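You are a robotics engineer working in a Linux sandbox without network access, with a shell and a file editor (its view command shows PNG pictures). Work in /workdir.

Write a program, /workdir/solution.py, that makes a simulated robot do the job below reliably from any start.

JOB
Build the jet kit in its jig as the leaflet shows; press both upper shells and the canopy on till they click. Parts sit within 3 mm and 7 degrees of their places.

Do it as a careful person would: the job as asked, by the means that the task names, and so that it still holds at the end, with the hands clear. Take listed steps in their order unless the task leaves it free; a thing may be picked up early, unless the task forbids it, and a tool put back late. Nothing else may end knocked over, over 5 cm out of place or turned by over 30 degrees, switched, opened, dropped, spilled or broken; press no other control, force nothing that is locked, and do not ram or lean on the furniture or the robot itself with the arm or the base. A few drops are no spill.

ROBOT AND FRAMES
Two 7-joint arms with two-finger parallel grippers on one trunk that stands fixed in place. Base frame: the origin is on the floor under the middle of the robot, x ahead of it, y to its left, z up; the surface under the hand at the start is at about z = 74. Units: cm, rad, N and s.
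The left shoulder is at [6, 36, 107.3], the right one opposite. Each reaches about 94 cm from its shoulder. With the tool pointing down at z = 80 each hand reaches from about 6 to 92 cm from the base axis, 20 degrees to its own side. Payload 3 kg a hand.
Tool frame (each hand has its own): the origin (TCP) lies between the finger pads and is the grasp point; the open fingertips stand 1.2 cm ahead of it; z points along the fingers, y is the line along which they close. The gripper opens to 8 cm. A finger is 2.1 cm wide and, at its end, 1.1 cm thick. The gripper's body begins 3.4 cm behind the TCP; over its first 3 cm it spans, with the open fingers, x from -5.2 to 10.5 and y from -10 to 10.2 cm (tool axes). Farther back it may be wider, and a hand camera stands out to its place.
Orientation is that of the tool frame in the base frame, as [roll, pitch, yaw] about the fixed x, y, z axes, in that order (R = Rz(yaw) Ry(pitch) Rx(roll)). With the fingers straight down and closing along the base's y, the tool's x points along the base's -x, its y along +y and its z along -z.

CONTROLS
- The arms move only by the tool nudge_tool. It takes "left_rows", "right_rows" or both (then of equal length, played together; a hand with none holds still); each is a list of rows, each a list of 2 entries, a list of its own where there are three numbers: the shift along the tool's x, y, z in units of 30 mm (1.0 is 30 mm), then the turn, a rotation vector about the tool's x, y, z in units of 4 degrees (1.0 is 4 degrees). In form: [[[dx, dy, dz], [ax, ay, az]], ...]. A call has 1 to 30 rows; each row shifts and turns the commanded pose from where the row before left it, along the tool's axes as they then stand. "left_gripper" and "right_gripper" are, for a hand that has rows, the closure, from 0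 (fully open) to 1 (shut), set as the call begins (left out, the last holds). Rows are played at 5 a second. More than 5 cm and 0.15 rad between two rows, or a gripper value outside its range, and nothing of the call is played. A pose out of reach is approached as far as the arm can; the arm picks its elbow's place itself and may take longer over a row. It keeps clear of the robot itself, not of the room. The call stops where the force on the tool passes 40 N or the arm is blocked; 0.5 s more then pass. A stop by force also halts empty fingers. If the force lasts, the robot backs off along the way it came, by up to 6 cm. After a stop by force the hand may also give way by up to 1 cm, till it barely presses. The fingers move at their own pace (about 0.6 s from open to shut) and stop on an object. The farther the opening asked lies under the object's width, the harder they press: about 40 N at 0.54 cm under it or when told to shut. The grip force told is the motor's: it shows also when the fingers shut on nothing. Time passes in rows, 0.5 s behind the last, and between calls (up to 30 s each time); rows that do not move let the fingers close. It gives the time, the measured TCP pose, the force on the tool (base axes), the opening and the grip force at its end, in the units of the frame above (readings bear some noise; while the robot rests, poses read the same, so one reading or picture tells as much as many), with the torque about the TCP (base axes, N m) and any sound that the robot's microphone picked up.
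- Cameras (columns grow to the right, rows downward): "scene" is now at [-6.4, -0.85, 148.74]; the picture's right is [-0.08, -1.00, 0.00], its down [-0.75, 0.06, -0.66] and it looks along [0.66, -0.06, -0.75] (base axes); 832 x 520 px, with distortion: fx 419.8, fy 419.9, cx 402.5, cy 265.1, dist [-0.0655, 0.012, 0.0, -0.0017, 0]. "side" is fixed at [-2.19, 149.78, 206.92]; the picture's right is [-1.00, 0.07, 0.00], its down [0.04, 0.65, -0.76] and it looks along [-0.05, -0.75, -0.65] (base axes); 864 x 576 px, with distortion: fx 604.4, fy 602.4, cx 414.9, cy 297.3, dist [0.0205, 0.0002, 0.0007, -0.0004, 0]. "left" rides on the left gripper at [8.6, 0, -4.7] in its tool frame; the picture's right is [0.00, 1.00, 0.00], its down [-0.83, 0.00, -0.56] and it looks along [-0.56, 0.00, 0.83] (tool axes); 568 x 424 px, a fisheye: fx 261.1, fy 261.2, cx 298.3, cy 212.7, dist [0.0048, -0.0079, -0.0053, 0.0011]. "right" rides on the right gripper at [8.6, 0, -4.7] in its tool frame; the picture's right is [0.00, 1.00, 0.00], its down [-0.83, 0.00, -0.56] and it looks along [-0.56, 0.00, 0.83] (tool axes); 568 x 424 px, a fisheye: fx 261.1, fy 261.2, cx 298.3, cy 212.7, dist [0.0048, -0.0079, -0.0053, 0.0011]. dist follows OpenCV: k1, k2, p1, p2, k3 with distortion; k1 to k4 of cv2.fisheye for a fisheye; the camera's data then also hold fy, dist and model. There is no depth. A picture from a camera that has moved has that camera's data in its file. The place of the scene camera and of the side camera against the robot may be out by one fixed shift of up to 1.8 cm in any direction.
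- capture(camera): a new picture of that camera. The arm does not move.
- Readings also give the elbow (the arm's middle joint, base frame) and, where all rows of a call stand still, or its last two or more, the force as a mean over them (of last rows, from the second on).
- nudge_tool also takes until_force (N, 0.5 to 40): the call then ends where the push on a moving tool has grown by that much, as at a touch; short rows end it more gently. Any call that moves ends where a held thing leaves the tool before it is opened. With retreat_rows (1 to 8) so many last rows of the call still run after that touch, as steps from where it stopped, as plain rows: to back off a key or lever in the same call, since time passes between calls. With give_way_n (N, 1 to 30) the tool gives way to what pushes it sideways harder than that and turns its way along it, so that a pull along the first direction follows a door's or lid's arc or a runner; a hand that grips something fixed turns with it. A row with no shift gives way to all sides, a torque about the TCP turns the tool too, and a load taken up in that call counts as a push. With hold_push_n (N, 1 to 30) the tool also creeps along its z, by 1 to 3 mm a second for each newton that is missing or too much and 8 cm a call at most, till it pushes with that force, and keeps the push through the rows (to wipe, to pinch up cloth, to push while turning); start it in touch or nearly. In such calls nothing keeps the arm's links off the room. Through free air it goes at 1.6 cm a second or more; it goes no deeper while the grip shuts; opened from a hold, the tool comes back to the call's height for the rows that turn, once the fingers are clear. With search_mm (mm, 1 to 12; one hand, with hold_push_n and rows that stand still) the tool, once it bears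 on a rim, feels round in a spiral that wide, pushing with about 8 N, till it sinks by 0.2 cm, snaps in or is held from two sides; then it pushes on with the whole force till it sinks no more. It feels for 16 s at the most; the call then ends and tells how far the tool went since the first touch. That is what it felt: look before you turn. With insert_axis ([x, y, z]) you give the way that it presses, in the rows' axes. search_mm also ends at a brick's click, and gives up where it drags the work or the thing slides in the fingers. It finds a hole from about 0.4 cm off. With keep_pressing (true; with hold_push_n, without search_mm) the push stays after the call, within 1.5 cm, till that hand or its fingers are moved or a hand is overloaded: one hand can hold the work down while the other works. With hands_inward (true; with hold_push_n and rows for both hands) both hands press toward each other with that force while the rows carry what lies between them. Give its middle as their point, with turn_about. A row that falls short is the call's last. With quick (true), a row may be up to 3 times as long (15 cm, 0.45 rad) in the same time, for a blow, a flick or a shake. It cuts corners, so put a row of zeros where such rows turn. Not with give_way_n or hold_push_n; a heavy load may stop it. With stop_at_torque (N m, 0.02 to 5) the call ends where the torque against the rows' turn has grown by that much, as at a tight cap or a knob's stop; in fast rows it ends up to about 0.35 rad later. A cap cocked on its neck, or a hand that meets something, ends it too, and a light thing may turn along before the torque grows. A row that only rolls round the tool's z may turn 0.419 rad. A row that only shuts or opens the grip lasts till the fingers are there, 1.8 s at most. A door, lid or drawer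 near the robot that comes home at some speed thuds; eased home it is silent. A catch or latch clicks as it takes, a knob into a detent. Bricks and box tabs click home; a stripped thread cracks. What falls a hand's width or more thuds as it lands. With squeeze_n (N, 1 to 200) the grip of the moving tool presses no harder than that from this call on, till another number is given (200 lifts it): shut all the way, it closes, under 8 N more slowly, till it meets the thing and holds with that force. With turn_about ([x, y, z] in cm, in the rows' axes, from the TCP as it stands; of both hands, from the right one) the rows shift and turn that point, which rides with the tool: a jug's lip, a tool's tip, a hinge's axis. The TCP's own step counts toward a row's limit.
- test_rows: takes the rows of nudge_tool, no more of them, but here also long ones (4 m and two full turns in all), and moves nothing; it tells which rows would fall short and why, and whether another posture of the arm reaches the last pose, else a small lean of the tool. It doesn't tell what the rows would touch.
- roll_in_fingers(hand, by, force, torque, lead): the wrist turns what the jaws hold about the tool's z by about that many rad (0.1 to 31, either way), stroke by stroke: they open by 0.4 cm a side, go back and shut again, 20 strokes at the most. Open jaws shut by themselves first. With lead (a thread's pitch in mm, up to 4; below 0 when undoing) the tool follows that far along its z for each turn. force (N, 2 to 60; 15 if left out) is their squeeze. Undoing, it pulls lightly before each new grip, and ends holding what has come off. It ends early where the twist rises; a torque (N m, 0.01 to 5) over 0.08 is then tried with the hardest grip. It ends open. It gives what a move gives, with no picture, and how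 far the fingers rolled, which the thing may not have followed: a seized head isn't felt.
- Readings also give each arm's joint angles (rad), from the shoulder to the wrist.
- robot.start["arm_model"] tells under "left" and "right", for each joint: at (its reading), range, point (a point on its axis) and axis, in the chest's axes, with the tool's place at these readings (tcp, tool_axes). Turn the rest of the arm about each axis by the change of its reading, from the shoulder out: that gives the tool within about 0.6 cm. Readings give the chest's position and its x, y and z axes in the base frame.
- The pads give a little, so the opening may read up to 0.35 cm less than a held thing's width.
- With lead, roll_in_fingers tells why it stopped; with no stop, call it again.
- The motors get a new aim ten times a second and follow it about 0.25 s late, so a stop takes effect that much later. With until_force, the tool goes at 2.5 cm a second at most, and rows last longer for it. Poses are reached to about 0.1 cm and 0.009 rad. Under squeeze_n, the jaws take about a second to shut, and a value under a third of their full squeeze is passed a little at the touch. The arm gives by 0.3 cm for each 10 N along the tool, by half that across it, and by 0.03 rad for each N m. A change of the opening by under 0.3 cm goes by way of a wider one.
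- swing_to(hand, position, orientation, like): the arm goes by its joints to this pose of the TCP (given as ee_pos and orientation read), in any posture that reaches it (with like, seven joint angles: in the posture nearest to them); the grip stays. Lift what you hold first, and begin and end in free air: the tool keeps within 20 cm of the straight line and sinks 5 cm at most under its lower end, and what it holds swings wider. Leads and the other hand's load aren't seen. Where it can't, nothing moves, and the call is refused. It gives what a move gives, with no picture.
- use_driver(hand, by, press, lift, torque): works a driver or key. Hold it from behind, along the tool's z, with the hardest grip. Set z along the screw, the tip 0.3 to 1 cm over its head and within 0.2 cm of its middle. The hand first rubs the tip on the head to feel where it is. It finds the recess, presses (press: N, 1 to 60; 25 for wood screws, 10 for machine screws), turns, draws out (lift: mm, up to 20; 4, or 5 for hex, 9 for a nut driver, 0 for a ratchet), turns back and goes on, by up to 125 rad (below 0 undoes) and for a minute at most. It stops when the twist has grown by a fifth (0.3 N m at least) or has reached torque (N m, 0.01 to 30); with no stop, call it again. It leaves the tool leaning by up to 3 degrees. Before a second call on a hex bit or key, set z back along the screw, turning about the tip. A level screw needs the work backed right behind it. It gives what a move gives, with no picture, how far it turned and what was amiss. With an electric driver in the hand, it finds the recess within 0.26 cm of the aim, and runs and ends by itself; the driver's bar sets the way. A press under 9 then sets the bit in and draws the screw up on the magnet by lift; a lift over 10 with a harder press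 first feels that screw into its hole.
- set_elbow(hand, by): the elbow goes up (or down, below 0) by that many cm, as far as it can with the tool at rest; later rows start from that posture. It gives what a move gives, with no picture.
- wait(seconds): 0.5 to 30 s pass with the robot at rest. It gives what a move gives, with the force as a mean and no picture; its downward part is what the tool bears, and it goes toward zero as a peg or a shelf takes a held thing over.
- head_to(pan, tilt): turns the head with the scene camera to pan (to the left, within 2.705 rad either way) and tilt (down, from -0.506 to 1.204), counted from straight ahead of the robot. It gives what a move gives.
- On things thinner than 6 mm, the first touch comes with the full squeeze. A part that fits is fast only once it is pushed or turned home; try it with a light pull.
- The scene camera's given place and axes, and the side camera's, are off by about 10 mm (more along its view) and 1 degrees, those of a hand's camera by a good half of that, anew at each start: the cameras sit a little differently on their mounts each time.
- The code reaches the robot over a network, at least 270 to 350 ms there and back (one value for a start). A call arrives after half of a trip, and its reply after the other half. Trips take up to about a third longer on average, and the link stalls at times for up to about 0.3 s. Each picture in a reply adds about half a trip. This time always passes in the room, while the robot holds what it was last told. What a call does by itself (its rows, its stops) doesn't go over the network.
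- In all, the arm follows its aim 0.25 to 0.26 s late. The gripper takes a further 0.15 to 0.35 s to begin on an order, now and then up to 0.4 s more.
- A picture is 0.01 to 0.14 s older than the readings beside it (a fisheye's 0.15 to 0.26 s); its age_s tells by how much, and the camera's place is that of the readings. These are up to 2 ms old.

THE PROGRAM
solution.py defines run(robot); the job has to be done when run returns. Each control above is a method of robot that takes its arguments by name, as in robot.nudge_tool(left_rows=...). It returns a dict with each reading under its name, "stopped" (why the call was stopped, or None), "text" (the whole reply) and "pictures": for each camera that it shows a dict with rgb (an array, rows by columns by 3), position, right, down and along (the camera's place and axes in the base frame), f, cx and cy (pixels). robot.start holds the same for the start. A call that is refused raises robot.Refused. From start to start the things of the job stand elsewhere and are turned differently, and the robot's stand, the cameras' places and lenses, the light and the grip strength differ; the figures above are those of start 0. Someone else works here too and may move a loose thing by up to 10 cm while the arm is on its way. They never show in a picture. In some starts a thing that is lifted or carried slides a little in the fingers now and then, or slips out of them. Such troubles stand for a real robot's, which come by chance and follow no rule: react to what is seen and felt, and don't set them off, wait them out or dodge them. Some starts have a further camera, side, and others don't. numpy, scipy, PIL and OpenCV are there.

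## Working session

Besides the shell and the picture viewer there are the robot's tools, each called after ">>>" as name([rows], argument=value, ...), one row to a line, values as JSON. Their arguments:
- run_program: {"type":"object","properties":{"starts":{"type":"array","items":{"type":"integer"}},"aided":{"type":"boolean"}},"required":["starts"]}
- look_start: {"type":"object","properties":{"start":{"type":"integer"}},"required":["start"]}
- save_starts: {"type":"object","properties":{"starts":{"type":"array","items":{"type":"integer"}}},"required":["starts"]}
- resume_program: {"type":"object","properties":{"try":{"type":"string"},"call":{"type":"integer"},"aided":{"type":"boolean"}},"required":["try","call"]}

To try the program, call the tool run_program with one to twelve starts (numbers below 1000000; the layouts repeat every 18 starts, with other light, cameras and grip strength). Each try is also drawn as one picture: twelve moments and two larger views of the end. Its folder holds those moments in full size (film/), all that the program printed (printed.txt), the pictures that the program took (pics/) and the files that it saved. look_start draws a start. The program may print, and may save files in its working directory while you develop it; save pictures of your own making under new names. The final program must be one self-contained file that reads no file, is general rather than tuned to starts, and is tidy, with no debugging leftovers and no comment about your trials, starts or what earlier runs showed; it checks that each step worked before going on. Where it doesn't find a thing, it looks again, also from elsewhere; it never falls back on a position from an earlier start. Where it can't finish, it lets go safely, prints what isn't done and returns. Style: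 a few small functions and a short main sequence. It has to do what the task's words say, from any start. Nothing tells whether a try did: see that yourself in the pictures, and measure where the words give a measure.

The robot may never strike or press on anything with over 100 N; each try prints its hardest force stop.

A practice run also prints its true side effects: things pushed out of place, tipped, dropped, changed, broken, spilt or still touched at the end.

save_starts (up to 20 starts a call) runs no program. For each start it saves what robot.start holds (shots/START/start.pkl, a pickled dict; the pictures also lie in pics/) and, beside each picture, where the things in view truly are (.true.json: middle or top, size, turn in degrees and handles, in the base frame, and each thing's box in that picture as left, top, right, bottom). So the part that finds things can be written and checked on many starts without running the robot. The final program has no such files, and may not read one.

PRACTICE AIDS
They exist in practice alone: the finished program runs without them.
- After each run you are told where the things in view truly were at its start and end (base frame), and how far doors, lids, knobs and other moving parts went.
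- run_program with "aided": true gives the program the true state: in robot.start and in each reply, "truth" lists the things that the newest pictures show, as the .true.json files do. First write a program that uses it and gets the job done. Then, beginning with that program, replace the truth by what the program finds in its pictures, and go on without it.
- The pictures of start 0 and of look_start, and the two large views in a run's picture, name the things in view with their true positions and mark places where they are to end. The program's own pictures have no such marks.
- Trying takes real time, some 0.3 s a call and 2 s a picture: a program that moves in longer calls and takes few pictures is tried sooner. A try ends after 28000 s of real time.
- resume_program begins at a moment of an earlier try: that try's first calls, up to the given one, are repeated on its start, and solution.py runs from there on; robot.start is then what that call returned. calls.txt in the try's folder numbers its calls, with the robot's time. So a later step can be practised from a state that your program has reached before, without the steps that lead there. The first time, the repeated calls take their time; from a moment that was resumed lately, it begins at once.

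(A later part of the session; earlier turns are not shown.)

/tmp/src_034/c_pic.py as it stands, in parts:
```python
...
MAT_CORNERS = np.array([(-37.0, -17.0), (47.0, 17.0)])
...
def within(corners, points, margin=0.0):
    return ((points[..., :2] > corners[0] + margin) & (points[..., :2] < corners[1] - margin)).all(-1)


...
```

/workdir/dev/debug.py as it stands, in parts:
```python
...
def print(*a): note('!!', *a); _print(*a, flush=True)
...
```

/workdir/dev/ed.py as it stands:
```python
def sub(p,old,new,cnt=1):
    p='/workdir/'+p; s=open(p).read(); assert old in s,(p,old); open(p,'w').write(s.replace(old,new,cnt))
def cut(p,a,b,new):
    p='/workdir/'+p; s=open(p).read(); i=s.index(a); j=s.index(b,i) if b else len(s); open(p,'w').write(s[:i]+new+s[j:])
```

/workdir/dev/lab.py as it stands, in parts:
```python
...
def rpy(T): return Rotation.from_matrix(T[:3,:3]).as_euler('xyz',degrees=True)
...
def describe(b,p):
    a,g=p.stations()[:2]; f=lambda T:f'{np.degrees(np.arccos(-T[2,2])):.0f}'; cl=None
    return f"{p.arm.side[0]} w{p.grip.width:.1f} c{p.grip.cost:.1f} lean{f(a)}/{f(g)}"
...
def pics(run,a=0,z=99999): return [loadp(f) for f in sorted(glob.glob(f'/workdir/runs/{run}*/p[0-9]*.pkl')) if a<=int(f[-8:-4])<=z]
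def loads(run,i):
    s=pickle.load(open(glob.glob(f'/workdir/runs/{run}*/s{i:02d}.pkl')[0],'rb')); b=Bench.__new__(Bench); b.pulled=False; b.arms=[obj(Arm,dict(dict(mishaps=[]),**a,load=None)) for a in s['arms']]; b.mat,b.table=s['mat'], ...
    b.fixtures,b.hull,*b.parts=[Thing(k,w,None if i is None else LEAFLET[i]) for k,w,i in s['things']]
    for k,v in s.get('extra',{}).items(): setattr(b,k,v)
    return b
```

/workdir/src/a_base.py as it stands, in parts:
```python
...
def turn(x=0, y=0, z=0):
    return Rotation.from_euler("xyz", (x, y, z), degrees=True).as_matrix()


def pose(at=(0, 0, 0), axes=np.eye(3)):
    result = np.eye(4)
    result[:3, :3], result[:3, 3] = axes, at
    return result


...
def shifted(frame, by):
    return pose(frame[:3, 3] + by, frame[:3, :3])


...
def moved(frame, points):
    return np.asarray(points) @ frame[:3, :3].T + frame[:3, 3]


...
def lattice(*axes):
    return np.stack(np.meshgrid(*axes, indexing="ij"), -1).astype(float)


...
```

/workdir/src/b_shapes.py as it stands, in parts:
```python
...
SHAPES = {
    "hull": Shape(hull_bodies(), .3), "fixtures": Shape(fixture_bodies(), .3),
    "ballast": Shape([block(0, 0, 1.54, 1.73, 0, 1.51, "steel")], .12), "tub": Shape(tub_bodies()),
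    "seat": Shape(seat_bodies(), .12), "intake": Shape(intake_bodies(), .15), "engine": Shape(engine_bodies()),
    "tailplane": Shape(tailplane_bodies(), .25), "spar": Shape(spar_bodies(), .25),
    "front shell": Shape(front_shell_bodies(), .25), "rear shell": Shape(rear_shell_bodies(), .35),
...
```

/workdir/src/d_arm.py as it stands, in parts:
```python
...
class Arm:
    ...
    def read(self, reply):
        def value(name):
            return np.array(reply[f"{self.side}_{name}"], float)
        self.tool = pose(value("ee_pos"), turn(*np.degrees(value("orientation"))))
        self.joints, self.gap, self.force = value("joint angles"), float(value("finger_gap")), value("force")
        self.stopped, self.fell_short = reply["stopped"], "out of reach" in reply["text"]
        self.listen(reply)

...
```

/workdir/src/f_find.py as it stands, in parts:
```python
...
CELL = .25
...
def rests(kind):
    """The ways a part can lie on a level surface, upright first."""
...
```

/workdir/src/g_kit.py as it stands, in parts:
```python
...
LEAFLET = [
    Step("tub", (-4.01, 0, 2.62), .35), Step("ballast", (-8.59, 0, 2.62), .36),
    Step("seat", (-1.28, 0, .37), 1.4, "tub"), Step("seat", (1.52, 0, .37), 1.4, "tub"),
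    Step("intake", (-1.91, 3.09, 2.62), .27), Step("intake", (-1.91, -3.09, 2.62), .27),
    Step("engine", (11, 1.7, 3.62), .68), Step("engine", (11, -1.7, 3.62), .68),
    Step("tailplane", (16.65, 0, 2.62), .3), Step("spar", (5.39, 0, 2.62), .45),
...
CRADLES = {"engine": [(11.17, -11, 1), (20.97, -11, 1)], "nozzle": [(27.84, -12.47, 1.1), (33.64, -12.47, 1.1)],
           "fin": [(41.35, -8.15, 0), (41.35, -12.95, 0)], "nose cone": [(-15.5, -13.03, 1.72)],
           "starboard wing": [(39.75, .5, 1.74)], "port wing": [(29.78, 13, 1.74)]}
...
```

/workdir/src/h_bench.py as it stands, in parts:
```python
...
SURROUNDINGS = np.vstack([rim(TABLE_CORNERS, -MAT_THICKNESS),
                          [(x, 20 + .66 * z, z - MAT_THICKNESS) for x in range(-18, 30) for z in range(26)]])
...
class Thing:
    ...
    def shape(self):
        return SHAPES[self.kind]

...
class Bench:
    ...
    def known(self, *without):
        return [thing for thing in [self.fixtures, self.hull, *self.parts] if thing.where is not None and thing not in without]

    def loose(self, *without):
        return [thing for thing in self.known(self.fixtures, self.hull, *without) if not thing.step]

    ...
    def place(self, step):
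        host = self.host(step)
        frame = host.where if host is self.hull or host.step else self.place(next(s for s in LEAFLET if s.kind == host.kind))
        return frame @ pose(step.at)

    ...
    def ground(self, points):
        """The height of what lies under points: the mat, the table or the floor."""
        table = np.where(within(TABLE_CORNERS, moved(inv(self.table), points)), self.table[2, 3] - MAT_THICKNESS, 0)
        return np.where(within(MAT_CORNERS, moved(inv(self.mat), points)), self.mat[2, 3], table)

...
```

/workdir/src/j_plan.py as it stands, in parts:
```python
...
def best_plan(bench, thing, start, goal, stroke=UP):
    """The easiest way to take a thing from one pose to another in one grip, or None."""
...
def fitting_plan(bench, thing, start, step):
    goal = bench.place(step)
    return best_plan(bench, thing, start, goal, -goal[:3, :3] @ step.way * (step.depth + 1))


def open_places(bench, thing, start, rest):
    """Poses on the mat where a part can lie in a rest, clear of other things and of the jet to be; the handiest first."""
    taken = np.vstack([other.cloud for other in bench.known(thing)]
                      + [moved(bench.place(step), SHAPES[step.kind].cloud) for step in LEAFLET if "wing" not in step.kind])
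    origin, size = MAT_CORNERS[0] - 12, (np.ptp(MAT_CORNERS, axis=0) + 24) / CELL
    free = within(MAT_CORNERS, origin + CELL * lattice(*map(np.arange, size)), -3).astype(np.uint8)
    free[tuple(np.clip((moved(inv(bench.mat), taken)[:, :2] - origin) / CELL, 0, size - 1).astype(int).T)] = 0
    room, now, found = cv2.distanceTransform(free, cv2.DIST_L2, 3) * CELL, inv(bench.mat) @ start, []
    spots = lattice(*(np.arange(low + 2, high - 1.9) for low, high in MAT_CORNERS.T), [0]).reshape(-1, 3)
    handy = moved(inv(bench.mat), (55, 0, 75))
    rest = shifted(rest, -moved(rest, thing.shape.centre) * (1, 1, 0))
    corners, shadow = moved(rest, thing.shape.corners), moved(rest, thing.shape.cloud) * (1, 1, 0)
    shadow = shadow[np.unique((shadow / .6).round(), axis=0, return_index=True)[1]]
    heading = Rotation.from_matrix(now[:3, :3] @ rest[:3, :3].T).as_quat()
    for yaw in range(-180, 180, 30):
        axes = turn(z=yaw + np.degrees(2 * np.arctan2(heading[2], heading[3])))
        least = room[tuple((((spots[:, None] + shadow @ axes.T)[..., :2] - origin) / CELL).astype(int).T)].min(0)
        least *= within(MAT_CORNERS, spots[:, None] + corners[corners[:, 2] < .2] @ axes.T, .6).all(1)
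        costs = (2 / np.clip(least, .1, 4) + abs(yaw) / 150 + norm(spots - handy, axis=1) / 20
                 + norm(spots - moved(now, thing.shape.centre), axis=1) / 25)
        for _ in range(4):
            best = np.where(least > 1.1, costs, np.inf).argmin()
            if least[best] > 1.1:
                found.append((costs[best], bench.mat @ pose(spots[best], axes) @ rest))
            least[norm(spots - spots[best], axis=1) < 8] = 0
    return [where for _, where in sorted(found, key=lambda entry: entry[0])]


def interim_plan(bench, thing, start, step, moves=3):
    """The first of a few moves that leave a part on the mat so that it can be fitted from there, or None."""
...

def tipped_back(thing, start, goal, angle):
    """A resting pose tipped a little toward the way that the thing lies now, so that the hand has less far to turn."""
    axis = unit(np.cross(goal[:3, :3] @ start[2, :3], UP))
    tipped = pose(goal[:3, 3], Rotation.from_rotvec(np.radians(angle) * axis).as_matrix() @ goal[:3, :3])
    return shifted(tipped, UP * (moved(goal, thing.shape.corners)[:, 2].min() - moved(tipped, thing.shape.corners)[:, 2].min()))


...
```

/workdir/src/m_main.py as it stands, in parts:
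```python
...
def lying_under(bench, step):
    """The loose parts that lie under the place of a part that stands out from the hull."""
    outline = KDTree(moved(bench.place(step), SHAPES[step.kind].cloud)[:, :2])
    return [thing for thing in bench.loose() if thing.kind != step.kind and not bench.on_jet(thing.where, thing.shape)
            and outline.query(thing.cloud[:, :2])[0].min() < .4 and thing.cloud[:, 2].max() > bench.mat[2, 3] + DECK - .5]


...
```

```bash
cd /workdir; cat > /tmp/t9.py <<'E'
exec(open('/workdir/dev/lab.py').read())
for run in ('034_start81','034_start86','034_start83'):
    P=pics(run,380,460); n={'034_start81':388,'034_start86':440,'034_start83':0}[run]
    b=next(p for p in P if p.n>=n).bench if n else loads(run,8); b.robot=None
    b2=loads(run,8); b.arms=b2.arms
    t=next(t for t in b.parts if t.kind=='rear shell'); t0=time.time()
    print(run,b.mat[:3,3],moved(inv(b.mat),t.centre),rpy(inv(b.mat)@t.where),[(x.kind,moved(inv(b.mat),x.centre)[:2].round().tolist()) for x in b.loose() if x.kind not in CRADLES])
    s=best_plan(b,t,t.where,t.where); O=open_places(b,t,t.where,rests('rear shell')[0]); print(s and describe(b,s),len(O),[(moved(inv(b.mat)@o,t.shape.centre)[:2].round().tolist(),round(rpy(inv(b.mat)@o)[2])) for o in O[:12]])
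    p=interim_plan(b,t,t.where,LEAFLET[11])
    if not p: continue
    t.where=p.goal; q=fitting_plan(b,t,t.where,LEAFLET[11])
    print(run,describe(b,p),p.grip.tool[:3,3],moved(inv(b.mat),t.centre),rpy(inv(b.mat)@p.goal)[2],describe(b,q),[x.kind for s in LEAFLET[8:10] for x in lying_under(b,s)],time.time()-t0)
E
OMP_NUM_THREADS=1 python3 /tmp/t9.py
```

```text
034_start81 [65.87 -0.14 75.  ] [11.43 11.57  2.21] [-0.43 -0.16 -0.3 ] [('tailplane', [-39.0, 22.0]), ('spar', [-22.0, 7.0]), ('front shell', [-30.0, -4.0]), ('rear shell', [11.0, 12.0]), ('canopy', [-16.0, 15.0])]
r w2.3 c0.7 lean0/0 0 []
034_start86 [65.99 10.16 75.  ] [11.41 11.55  2.23] [-0.35 -0.32 -0.21] [('tailplane', [-42.0, 16.0]), ('spar', [-17.0, 6.0]), ('front shell', [-30.0, -15.0]), ('rear shell', [11.0, 12.0]), ('canopy', [-25.0, 12.0])]
l w2.3 c0.8 lean6/6 10 [([-26.0, -1.0], 90), ([-25.0, -1.0], -90), ([-27.0, -1.0], -60), ([-28.0, -1.0], 60), ([-29.0, -1.0], -120), ([-29.0, -0.0], 120), ([-28.0, -4.0], 150), ([-29.0, 5.0], 180), ([-29.0, -5.0], -150), ([-29.0, -3.0], 180)]
034_start86 l w2.3 c0.8 lean6/6 [5.71 0.   4.25] [-25.   -1.    2.1] -90.21386500418258 l w2.3 c0.7 lean0/0 [] 2.754467010498047
034_start83 [65.54 -0.03 75.  ] [11.41 11.56  2.14] [-0.29 -0.23 -0.  ] [('tailplane', [-33.0, 14.0]), ('spar', [-28.0, 1.0]), ('front shell', [-8.0, -16.0]), ('rear shell', [11.0, 12.0]), ('canopy', [-33.0, -10.0])]
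r w2.3 c0.7 lean0/0 5 [([-8.0, 12.0], 0), ([-16.0, 11.0], 0), ([-12.0, 9.0], 30), ([-8.0, 12.0], 180), ([-16.0, 11.0], 180)]
034_start83 r w2.3 c1.0 lean18/18 [5.48 0.   4.4 ] [-8.  12.   2.1] 179.99791322393773 l w2.3 c0.9 lean12/12 [] 2.78782057762146
```

```bash
cd /workdir; cat > /tmp/e8.py <<'E'
exec(open('/workdir/dev/ed.py').read())
j='src/j_plan.py'
cut(j,'def open_places(','def tipped_back','''def room_map(bench, thing):
    """A function that tells how far points (in the mat's frame) are from other things and from the jet to be."""
    def cells(points):
        return tuple(np.moveaxis(np.clip((points[..., :2] + (80, 40)) / CELL, 0, np.subtract(free.shape, 1)).astype(int), -1, 0))
    taken = np.vstack([moved(bench.table, SURROUNDINGS), *(other.cloud for other in bench.known(thing)),
                       *(moved(bench.place(step), SHAPES[step.kind].cloud) for step in LEAFLET if "wing" not in step.kind)])
    free = np.ones((int(160 / CELL), int(80 / CELL)), np.uint8)
    free[cells(moved(inv(bench.mat), taken))] = 0
    room = cv2.distanceTransform(free, cv2.DIST_L2, 3) * CELL
    return lambda points: room[cells(points)]


def open_places(bench, thing, start, rest):
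    """Clear places on the mat, or on the table to its left, where a part can lie in a rest; the handiest first."""
    room_at, now, found = room_map(bench, thing), inv(bench.mat) @ start, []
    spots = lattice(np.arange(-53, 46), np.arange(-15, 16), [0]).reshape(-1, 3)
    spots[:, 2] = bench.ground(moved(bench.mat, spots)) - bench.mat[2, 3]
    spots = spots[spots[:, 2] > -2]
    rest = shifted(rest, -moved(rest, thing.shape.centre) * (1, 1, 0))
    corners, shadow = moved(rest, thing.shape.corners), moved(rest, thing.shape.cloud) * (1, 1, 0)
    shadow = shadow[np.unique((shadow / .6).round(), axis=0, return_index=True)[1]]
    heading = Rotation.from_matrix(now[:3, :3] @ rest[:3, :3].T).as_quat()
    bother = (norm(spots - moved(inv(bench.mat), (55, 0, 75)), axis=1) / 20 - spots[:, 2] / 2
              + norm(spots - moved(now, thing.shape.centre), axis=1) / 25)
    for yaw in range(-180, 180, 30):
        axes = turn(z=yaw + np.degrees(2 * np.arctan2(heading[2], heading[3])))
        on_mat = within(MAT_CORNERS, spots[:, None] + corners[corners[:, 2] < .2] @ axes.T, .6).all(1)
        beside = spots[:, 0] + (corners @ axes[0]).max() < MAT_CORNERS[0, 0] - 1.5
        least = room_at(spots[:, None] + shadow @ axes.T).min(1) * (on_mat | beside)
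        costs = np.where(least > 1.1, 2 / np.clip(least, .1, 4) + abs(yaw) / 150 + bother, np.inf)
        for _ in range(4):
            best = costs.argmin()
            found.append((costs[best], bench.mat @ pose(spots[best], axes) @ rest))
            costs[norm(spots - spots[best], axis=1) < 8] = np.inf
    return [where for cost, where in sorted(found, key=lambda entry: entry[0]) if cost < np.inf]


def interim_plan(bench, thing, start, step, moves=3):
    """The first of a few moves that leave a part in an open place so that it can be fitted from there, or None."""
    if not best_plan(bench, thing, start, start) or not fitting_plan(bench, thing, bench.place(step), step):
        return None
    upright, *others = rests(thing.kind)
    tries = [(upright, tilt) for tilt in ((0, 8, 16) if start[2, 2] < .7 else (0,)) if start[2, 2] > -.5]
    if start[2, 2] < .7 and moves > 1:
        tries += [(rest, 12) for rest in others if rest[2, 2] > start[2, 2] + .5]
        tries += [(max(others, key=lambda rest: rest[2, :3] @ start[2, :3]), 0)] * (moves == 3)
    for rest, tilt in tries:
        found, enough, sequels = [], 4 if rest is upright and moves == 3 else 1, 0
        for goal in open_places(bench, thing, start, rest)[:24]:
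            plan = len(found) < enough and sequels < 8 and best_plan(bench, thing, start, tipped_back(thing, start, goal, tilt))
            sequel = plan and (fitting_plan(bench, thing, goal, step) if rest is upright else
                               interim_plan(bench, thing, goal, step, moves - 1))
            sequels += bool(plan) and rest is not upright
            if sequel:
                plan.cost += sequel.cost + norm(goal[:3, 3] - start[:3, 3]) / 20
                found.append(plan)
        if found:
            return min(found, key=lambda plan: plan.cost)
    return None


''')
E
python3 /tmp/e8.py; OMP_NUM_THREADS=1 python3 /tmp/t9.py; cat > /tmp/p1.py <<'E'
exec(open('/workdir/dev/lab.py').read())
import cProfile,pstats
b=loads('034_start83',4); st=LEAFLET[4]; t=next(t for t in b.parts if t.kind==st.kind and not t.step); rest=rests('intake')[1]
t.where=b.mat@pose((-22,-8,0),turn(z=20))@rest
cProfile.run('p=interim_plan(b,t,t.where,st)','/tmp/prof'); print(p and describe(b,p)); pstats.Stats('/tmp/prof').sort_stats('cumtime').print_stats(12)
E
OMP_NUM_THREADS=1 timeout 500 python3 /tmp/p1.py | cut -c1-150 | grep -v '^$'
```

```text
034_start81 [65.87 -0.14 75.  ] [11.43 11.57  2.21] [-0.43 -0.16 -0.3 ] [('tailplane', [-39.0, 22.0]), ('spar', [-22.0, 7.0]), ('front shell', [-30.0, -4.0]), ('rear shell', [11.0, 12.0]), ('canopy', [-16.0, 15.0])]
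r w2.3 c0.7 lean0/0 22 [([-48.0, -2.0], 0), ([-48.0, 6.0], 0), ([-43.0, 2.0], 90), ([-43.0, 3.0], -90), ([-47.0, 3.0], -60), ([-47.0, 3.0], 60), ([-49.0, -0.0], -30), ([-49.0, 8.0], -30), ([-49.0, -1.0], 30), ([-47.0, 3.0], -120), ([-47.0, 3.0], 120), ([-49.0, 7.0], 30)]
034_start81 l w2.3 c1.3 lean36/36 [5.6  0.   4.52] [-47.    3.    1.1] 59.70061203845133 l w2.3 c0.7 lean0/0 [] 6.315159559249878
034_start86 [65.99 10.16 75.  ] [11.41 11.55  2.23] [-0.35 -0.32 -0.21] [('tailplane', [-42.0, 16.0]), ('spar', [-17.0, 6.0]), ('front shell', [-30.0, -15.0]), ('rear shell', [11.0, 12.0]), ('canopy', [-25.0, 12.0])]
l w2.3 c0.8 lean6/6 27 [([-25.0, 0.0], -90), ([-25.0, -1.0], 90), ([-28.0, 0.0], -60), ([-29.0, 1.0], 120), ([-29.0, -0.0], -120), ([-30.0, -1.0], 180), ([-48.0, -1.0], 0), ([-29.0, 4.0], 150), ([-43.0, -0.0], 90), ([-47.0, 1.0], 60), ([-47.0, 2.0], -60), ([-43.0, 1.0], -90)]
034_start86 l w2.3 c0.8 lean6/6 [5.71 0.   4.25] [-25.    0.    2.1] -90.21386500418258 l w2.3 c0.7 lean0/0 [] 5.094088792800903
034_start83 [65.54 -0.03 75.  ] [11.41 11.56  2.14] [-0.29 -0.23 -0.  ] [('tailplane', [-33.0, 14.0]), ('spar', [-28.0, 1.0]), ('front shell', [-8.0, -16.0]), ('rear shell', [11.0, 12.0]), ('canopy', [-33.0, -10.0])]
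r w2.3 c0.7 lean0/0 45 [([-8.0, 12.0], 0), ([-16.0, 11.0], 0), ([-12.0, 9.0], 30), ([-8.0, 12.0], 180), ([-16.0, 11.0], 180), ([-48.0, -7.0], 0), ([-47.0, -2.0], -60), ([-45.0, -6.0], -90), ([-45.0, -7.0], 90), ([-49.0, 1.0], 0), ([-48.0, -7.0], 60), ([-47.0, 14.0], 60)]
034_start83 r w2.3 c1.0 lean18/18 [5.48 0.   4.4 ] [-8.  12.   2.1] 179.99791322393773 l w2.3 c0.9 lean12/12 [] 5.611891746520996
l w4.5 c2.9 lean23/58
Mon Dec 21 19:30:36 2026    /tmp/prof
         2372336 function calls (2372330 primitive calls) in 21.221 seconds
   Ordered by: cumulative time
   List reduced from 226 to 12 due to restriction <12>
   ncalls  tottime  percall  cumtime  percall filename:lineno(function)
        1    0.000    0.000   21.223   21.223 {built-in method builtins.exec}
        1    0.000    0.000   21.223   21.223 <string>:1(<module>)
        1    0.023    0.023   21.223   21.223 /workdir/src/j_plan.py:110(interim_plan)
       52    0.196    0.004   20.974    0.403 /workdir/src/j_plan.py:49(best_plan)
     4586    0.078    0.000   13.996    0.003 /workdir/src/j_plan.py:32(tightness)
     6180    0.398    0.000   13.193    0.002 /workdir/src/h_bench.py:103(room)
     6049    7.866    0.001   10.984    0.002 /workdir/src/g_kit.py:86(distance_to)
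        3    0.002    0.001    4.672    1.557 /workdir/src/j_plan.py:68(fitting_plan)
      115    0.703    0.006    4.193    0.036 /workdir/src/d_arm.py:52(postures)
     1012    0.077    0.000    2.166    0.002 /workdir/src/j_plan.py:23(families)
       78    0.243    0.003    1.992    0.026 /workdir/src/g_kit.py:118(grips)
     1725    1.018    0.001    1.847    0.001 /workdir/src/d_arm.py:40(chain)
```

```bash
cd /workdir && cat mk.sh && ./mk.sh && wc -l solution.py src/*.py dev/debug.py && python3 -c "import ast;ast.parse(open('solution.py').read())" && ls runs | tail -5 && cat dev/debug.py
```

```text
#!/bin/bash
# mk.sh [stop_at] [resume.pkl]
cd /workdir; cat src/[a-z]_*.py dev/debug.py > solution.py; echo "STOP_AT, RESUME = ${1:-99}, '${2:-}'" >> solution.py; python3 -c "import ast;ast.parse(open('solution.py').read())"
  2283 solution.py
    85 src/a_base.py
   291 src/b_shapes.py
   217 src/c_pic.py
   149 src/d_arm.py
    65 src/e_fit.py
   216 src/f_find.py
   134 src/g_kit.py
   211 src/h_bench.py
   259 src/i_look.py
   154 src/j_plan.py
   210 src/k_act.py
   198 src/m_main.py
    93 dev/debug.py
  4565 total
034_start81
034_start82
034_start83
034_start85
034_start86


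# ---- development only
import pickle, time, os
np.set_printoptions(precision=2, suppress=True, linewidth=200)
DBG = dict(calls=0, pics=0, truth=None, bench=None, t=0)
def fmt(x):
    if isinstance(x, Match): return f"q{x.quality:.2f}"
    if isinstance(x, Plan):
        a, g = x.stations()[:2]; f = lambda T: f"{np.degrees(np.arccos(-T[2,2])):.0f}"
        return f"{x.arm.side} w{x.grip.width:.1f} tcp{x.grip.tool[:3,3]} lean{f(a)}/{f(g)} c{x.cost:.1f} from{moved(inv(DBG['bench'].mat),x.start[:3,3]).round(1)}"
    if isinstance(x, np.ndarray) and x.shape == (6,): return "[" + " ".join(f"{v:.2f}" for v in x[:3]) + "|" + " ".join(f"{v:.1f}" for v in np.degrees(x[3:])) + "]"
    if isinstance(x, np.ndarray) and x.shape == (3,): return "(" + " ".join(f"{v:.1f}" for v in x) + ")"
    if isinstance(x, float): return f"{x:.2f}"
    return str(x)
_print = print
def note(*a):
    with open('notes.txt', 'a') as f: _print(f"{DBG['calls']}", *map(fmt, a), file=f)
def print(*a): note('!!', *a); _print(*a, flush=True)
SKIP = ()
class Spy:
    def __init__(s, r): s.r = r; s.start = r.start; s.Refused = r.Refused
    def __getattr__(s, n):
        f = getattr(s.r, n)
        def g(**k):
            r = f(**k); DBG['calls'] += 1
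            if n == 'capture': DBG['pics'] += 1
            if r.get('truth'): DBG['truth'] = r['truth']
            t = r['text']
            if n != 'capture':
                sd = [s for s in ('left', 'right') if s + '_rows' in k or k.get('hand') == s] or ['left']; s_ = sd[0]
                with open('replies.txt', 'a') as o: _print(DBG['calls'], r.get('time_s'), n[:5], s_[0], len(k.get(s_ + '_rows', [])), {a: (round(b, 2) if isinstance(b, float) else b) for a, b in k.items() if isinstance(b, (int, float))}, r.get(s_ + '_ee_pos'), r.get(s_ + '_mean force') or r.get(s_ + '_force'), r.get(s_ + '_moment'), r.get(s_ + '_finger_gap'), '|', ' '.join(l for l in t.splitlines() if not l.startswith(('left_', 'right_', 'left joints allow', 'right joints allow', 'stops so far', 'chest', 'head pan', 'time_s', 'truth')))[:260], file=o)
            if 'heard' in t: note('HEARD', [l for l in t.splitlines() if 'heard' in l])
            if 'out of reach' in t: note('SHORT', [l for l in t.splitlines() if 'out of reach' in l][0][-110:])
            if r.get('stopped') and 'until_force' not in k: note('STOP', n, r['stopped'], t.split('time_s')[0][:300])
            return r
        return g
def freeze(b):
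    arms = [{k: v for k, v in vars(a).items() if k not in ('robot', 'load', 'plan', 'imprint')} for a in b.arms]
    th = lambda t: (t.kind, t.where, LEAFLET.index(t.step) if t.step else None)
    return dict(arms=arms, mat=b.mat, table=b.table, things=[th(t) for t in [b.fixtures, b.hull, *b.parts]], calls=DBG['calls'], sounds=list(b.sounds), extra=dict(pulled=b.pulled))
def thaw(robot, d):
    b = _Bench.__new__(_Bench); b.robot = robot; b.arms = []; b.doubt = None; b.sounds = list(d.get('sounds', []))
    for a in d['arms']:
        o = Arm.__new__(Arm); o.__dict__.update(dict(mishaps=[]) | a, robot=robot, sounds=b.sounds, load=None, plan=None, imprint=None); b.arms.append(o)
    b.mat, b.table = d['mat'], d['table']; vars(b).update(d.get('extra', dict(pulled=False)))
    b.fixtures, b.hull, *b.parts = [Thing(k, w, None if i is None else LEAFLET[i]) for k, w, i in d['things']]
    DBG['calls'] = d['calls']
    for a in b.arms: a.play([STILL] * 2); a.aim = a.tool
    return b
_fit, _survey, _run, _Bench, _sits, _picture = fit, survey, run, Bench, inspect, Arm.picture
TRUE = {'nose ballast': 'ballast', 'cockpit tub': 'tub', 'ejection seat': 'seat', 'air intake': 'intake', 'spar carrier': 'spar', 'jet engine': 'engine',
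        'exhaust nozzle': 'nozzle', 'tail fin': 'fin', 'starboard kit wing': 'starboard wing', 'port kit wing': 'port wing'}
def true_offset(thing, where=None):
    where = thing.where if where is None else where
    c = moved(where, (thing.shape.corners.min(0) + thing.shape.corners.max(0)) / 2)
    T = [t for t in DBG['truth'] or [] if TRUE.get(t['name'], t['name']) == thing.kind]
    if not T: return ''
    t = min(T, key=lambda t: norm(np.array(t['centre']) - c))
    dy = (t['yaw'] - np.degrees(np.arctan2(where[1, 0], where[0, 0])) + 180) % 360 - 180
    return f"TRUE{where[:3,:3].T @ (np.array(t['centre']) - c)} dyaw{dy:.0f} tilt{t['tilt']}/{np.degrees(np.arccos(min(1, where[2,2]))):.0f}"
def picture(arm):
    p = _picture(arm); b = DBG['bench']
    pickle.dump(dict(pic={k: v for k, v in vars(p).items() if k not in ('arm',)}, side=arm.side, state=freeze(b), held=arm.held, truth=DBG['truth'], load=arm.load and b.parts.index(arm.load)), open(f"p{DBG['calls']:04d}.pkl", 'wb'))
    if arm.load and DBG['truth']: note('  inhand', true_offset(arm.load, p.tool @ arm.held))
    return p
Arm.picture = picture
def inspect(b, thing, step):
    ok = _sits(b, thing, step); note('=>', 'OK' if ok else 'NOT', step.kind, true_offset(thing, b.place(step)), f"cpu{time.process_time():.0f} real{time.time()-DBG['t']:.0f}"); return ok
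_locate = locate
def locate(b, thing):
    _locate(b, thing); note('  located', true_offset(thing))
def fit(b, step):
    i = LEAFLET.index(step)
    if any(t.step is step for t in b.parts): return
    if i >= STOP_AT: raise Trouble('dev stop')
    if i in SKIP: return
    pickle.dump(freeze(b), open(f's{i:02d}.pkl', 'wb')); note('---', i, step.kind); _fit(b, step)
def survey(b):
    if RESUME: return True
    _survey(b); note('mat', b.mat[:3, 3].round(2).tolist(), difference(b.mat, b.hull.where), 'missing', [t.kind for t in b.parts if t.where is None]); return True
_recover = recover
def recover(b):
    import traceback, sys
    if not isinstance(sys.exception(), Trouble): note('EXC', traceback.format_exc()[-900:])
    _recover(b)
def run(robot):
    global Bench
    DBG['t'] = time.time(); robot = Spy(robot)
    b = DBG['bench'] = thaw(robot, pickle.load(open(RESUME, 'rb'))) if RESUME else _Bench(robot)
    Bench = lambda r: b
    try: _run(robot)
    finally: note('end', f"rss{__import__('resource').getrusage(0).ru_maxrss//1024} pics{DBG['pics']} cpu{time.process_time():.0f} real{time.time()-DBG['t']:.0f}")
```

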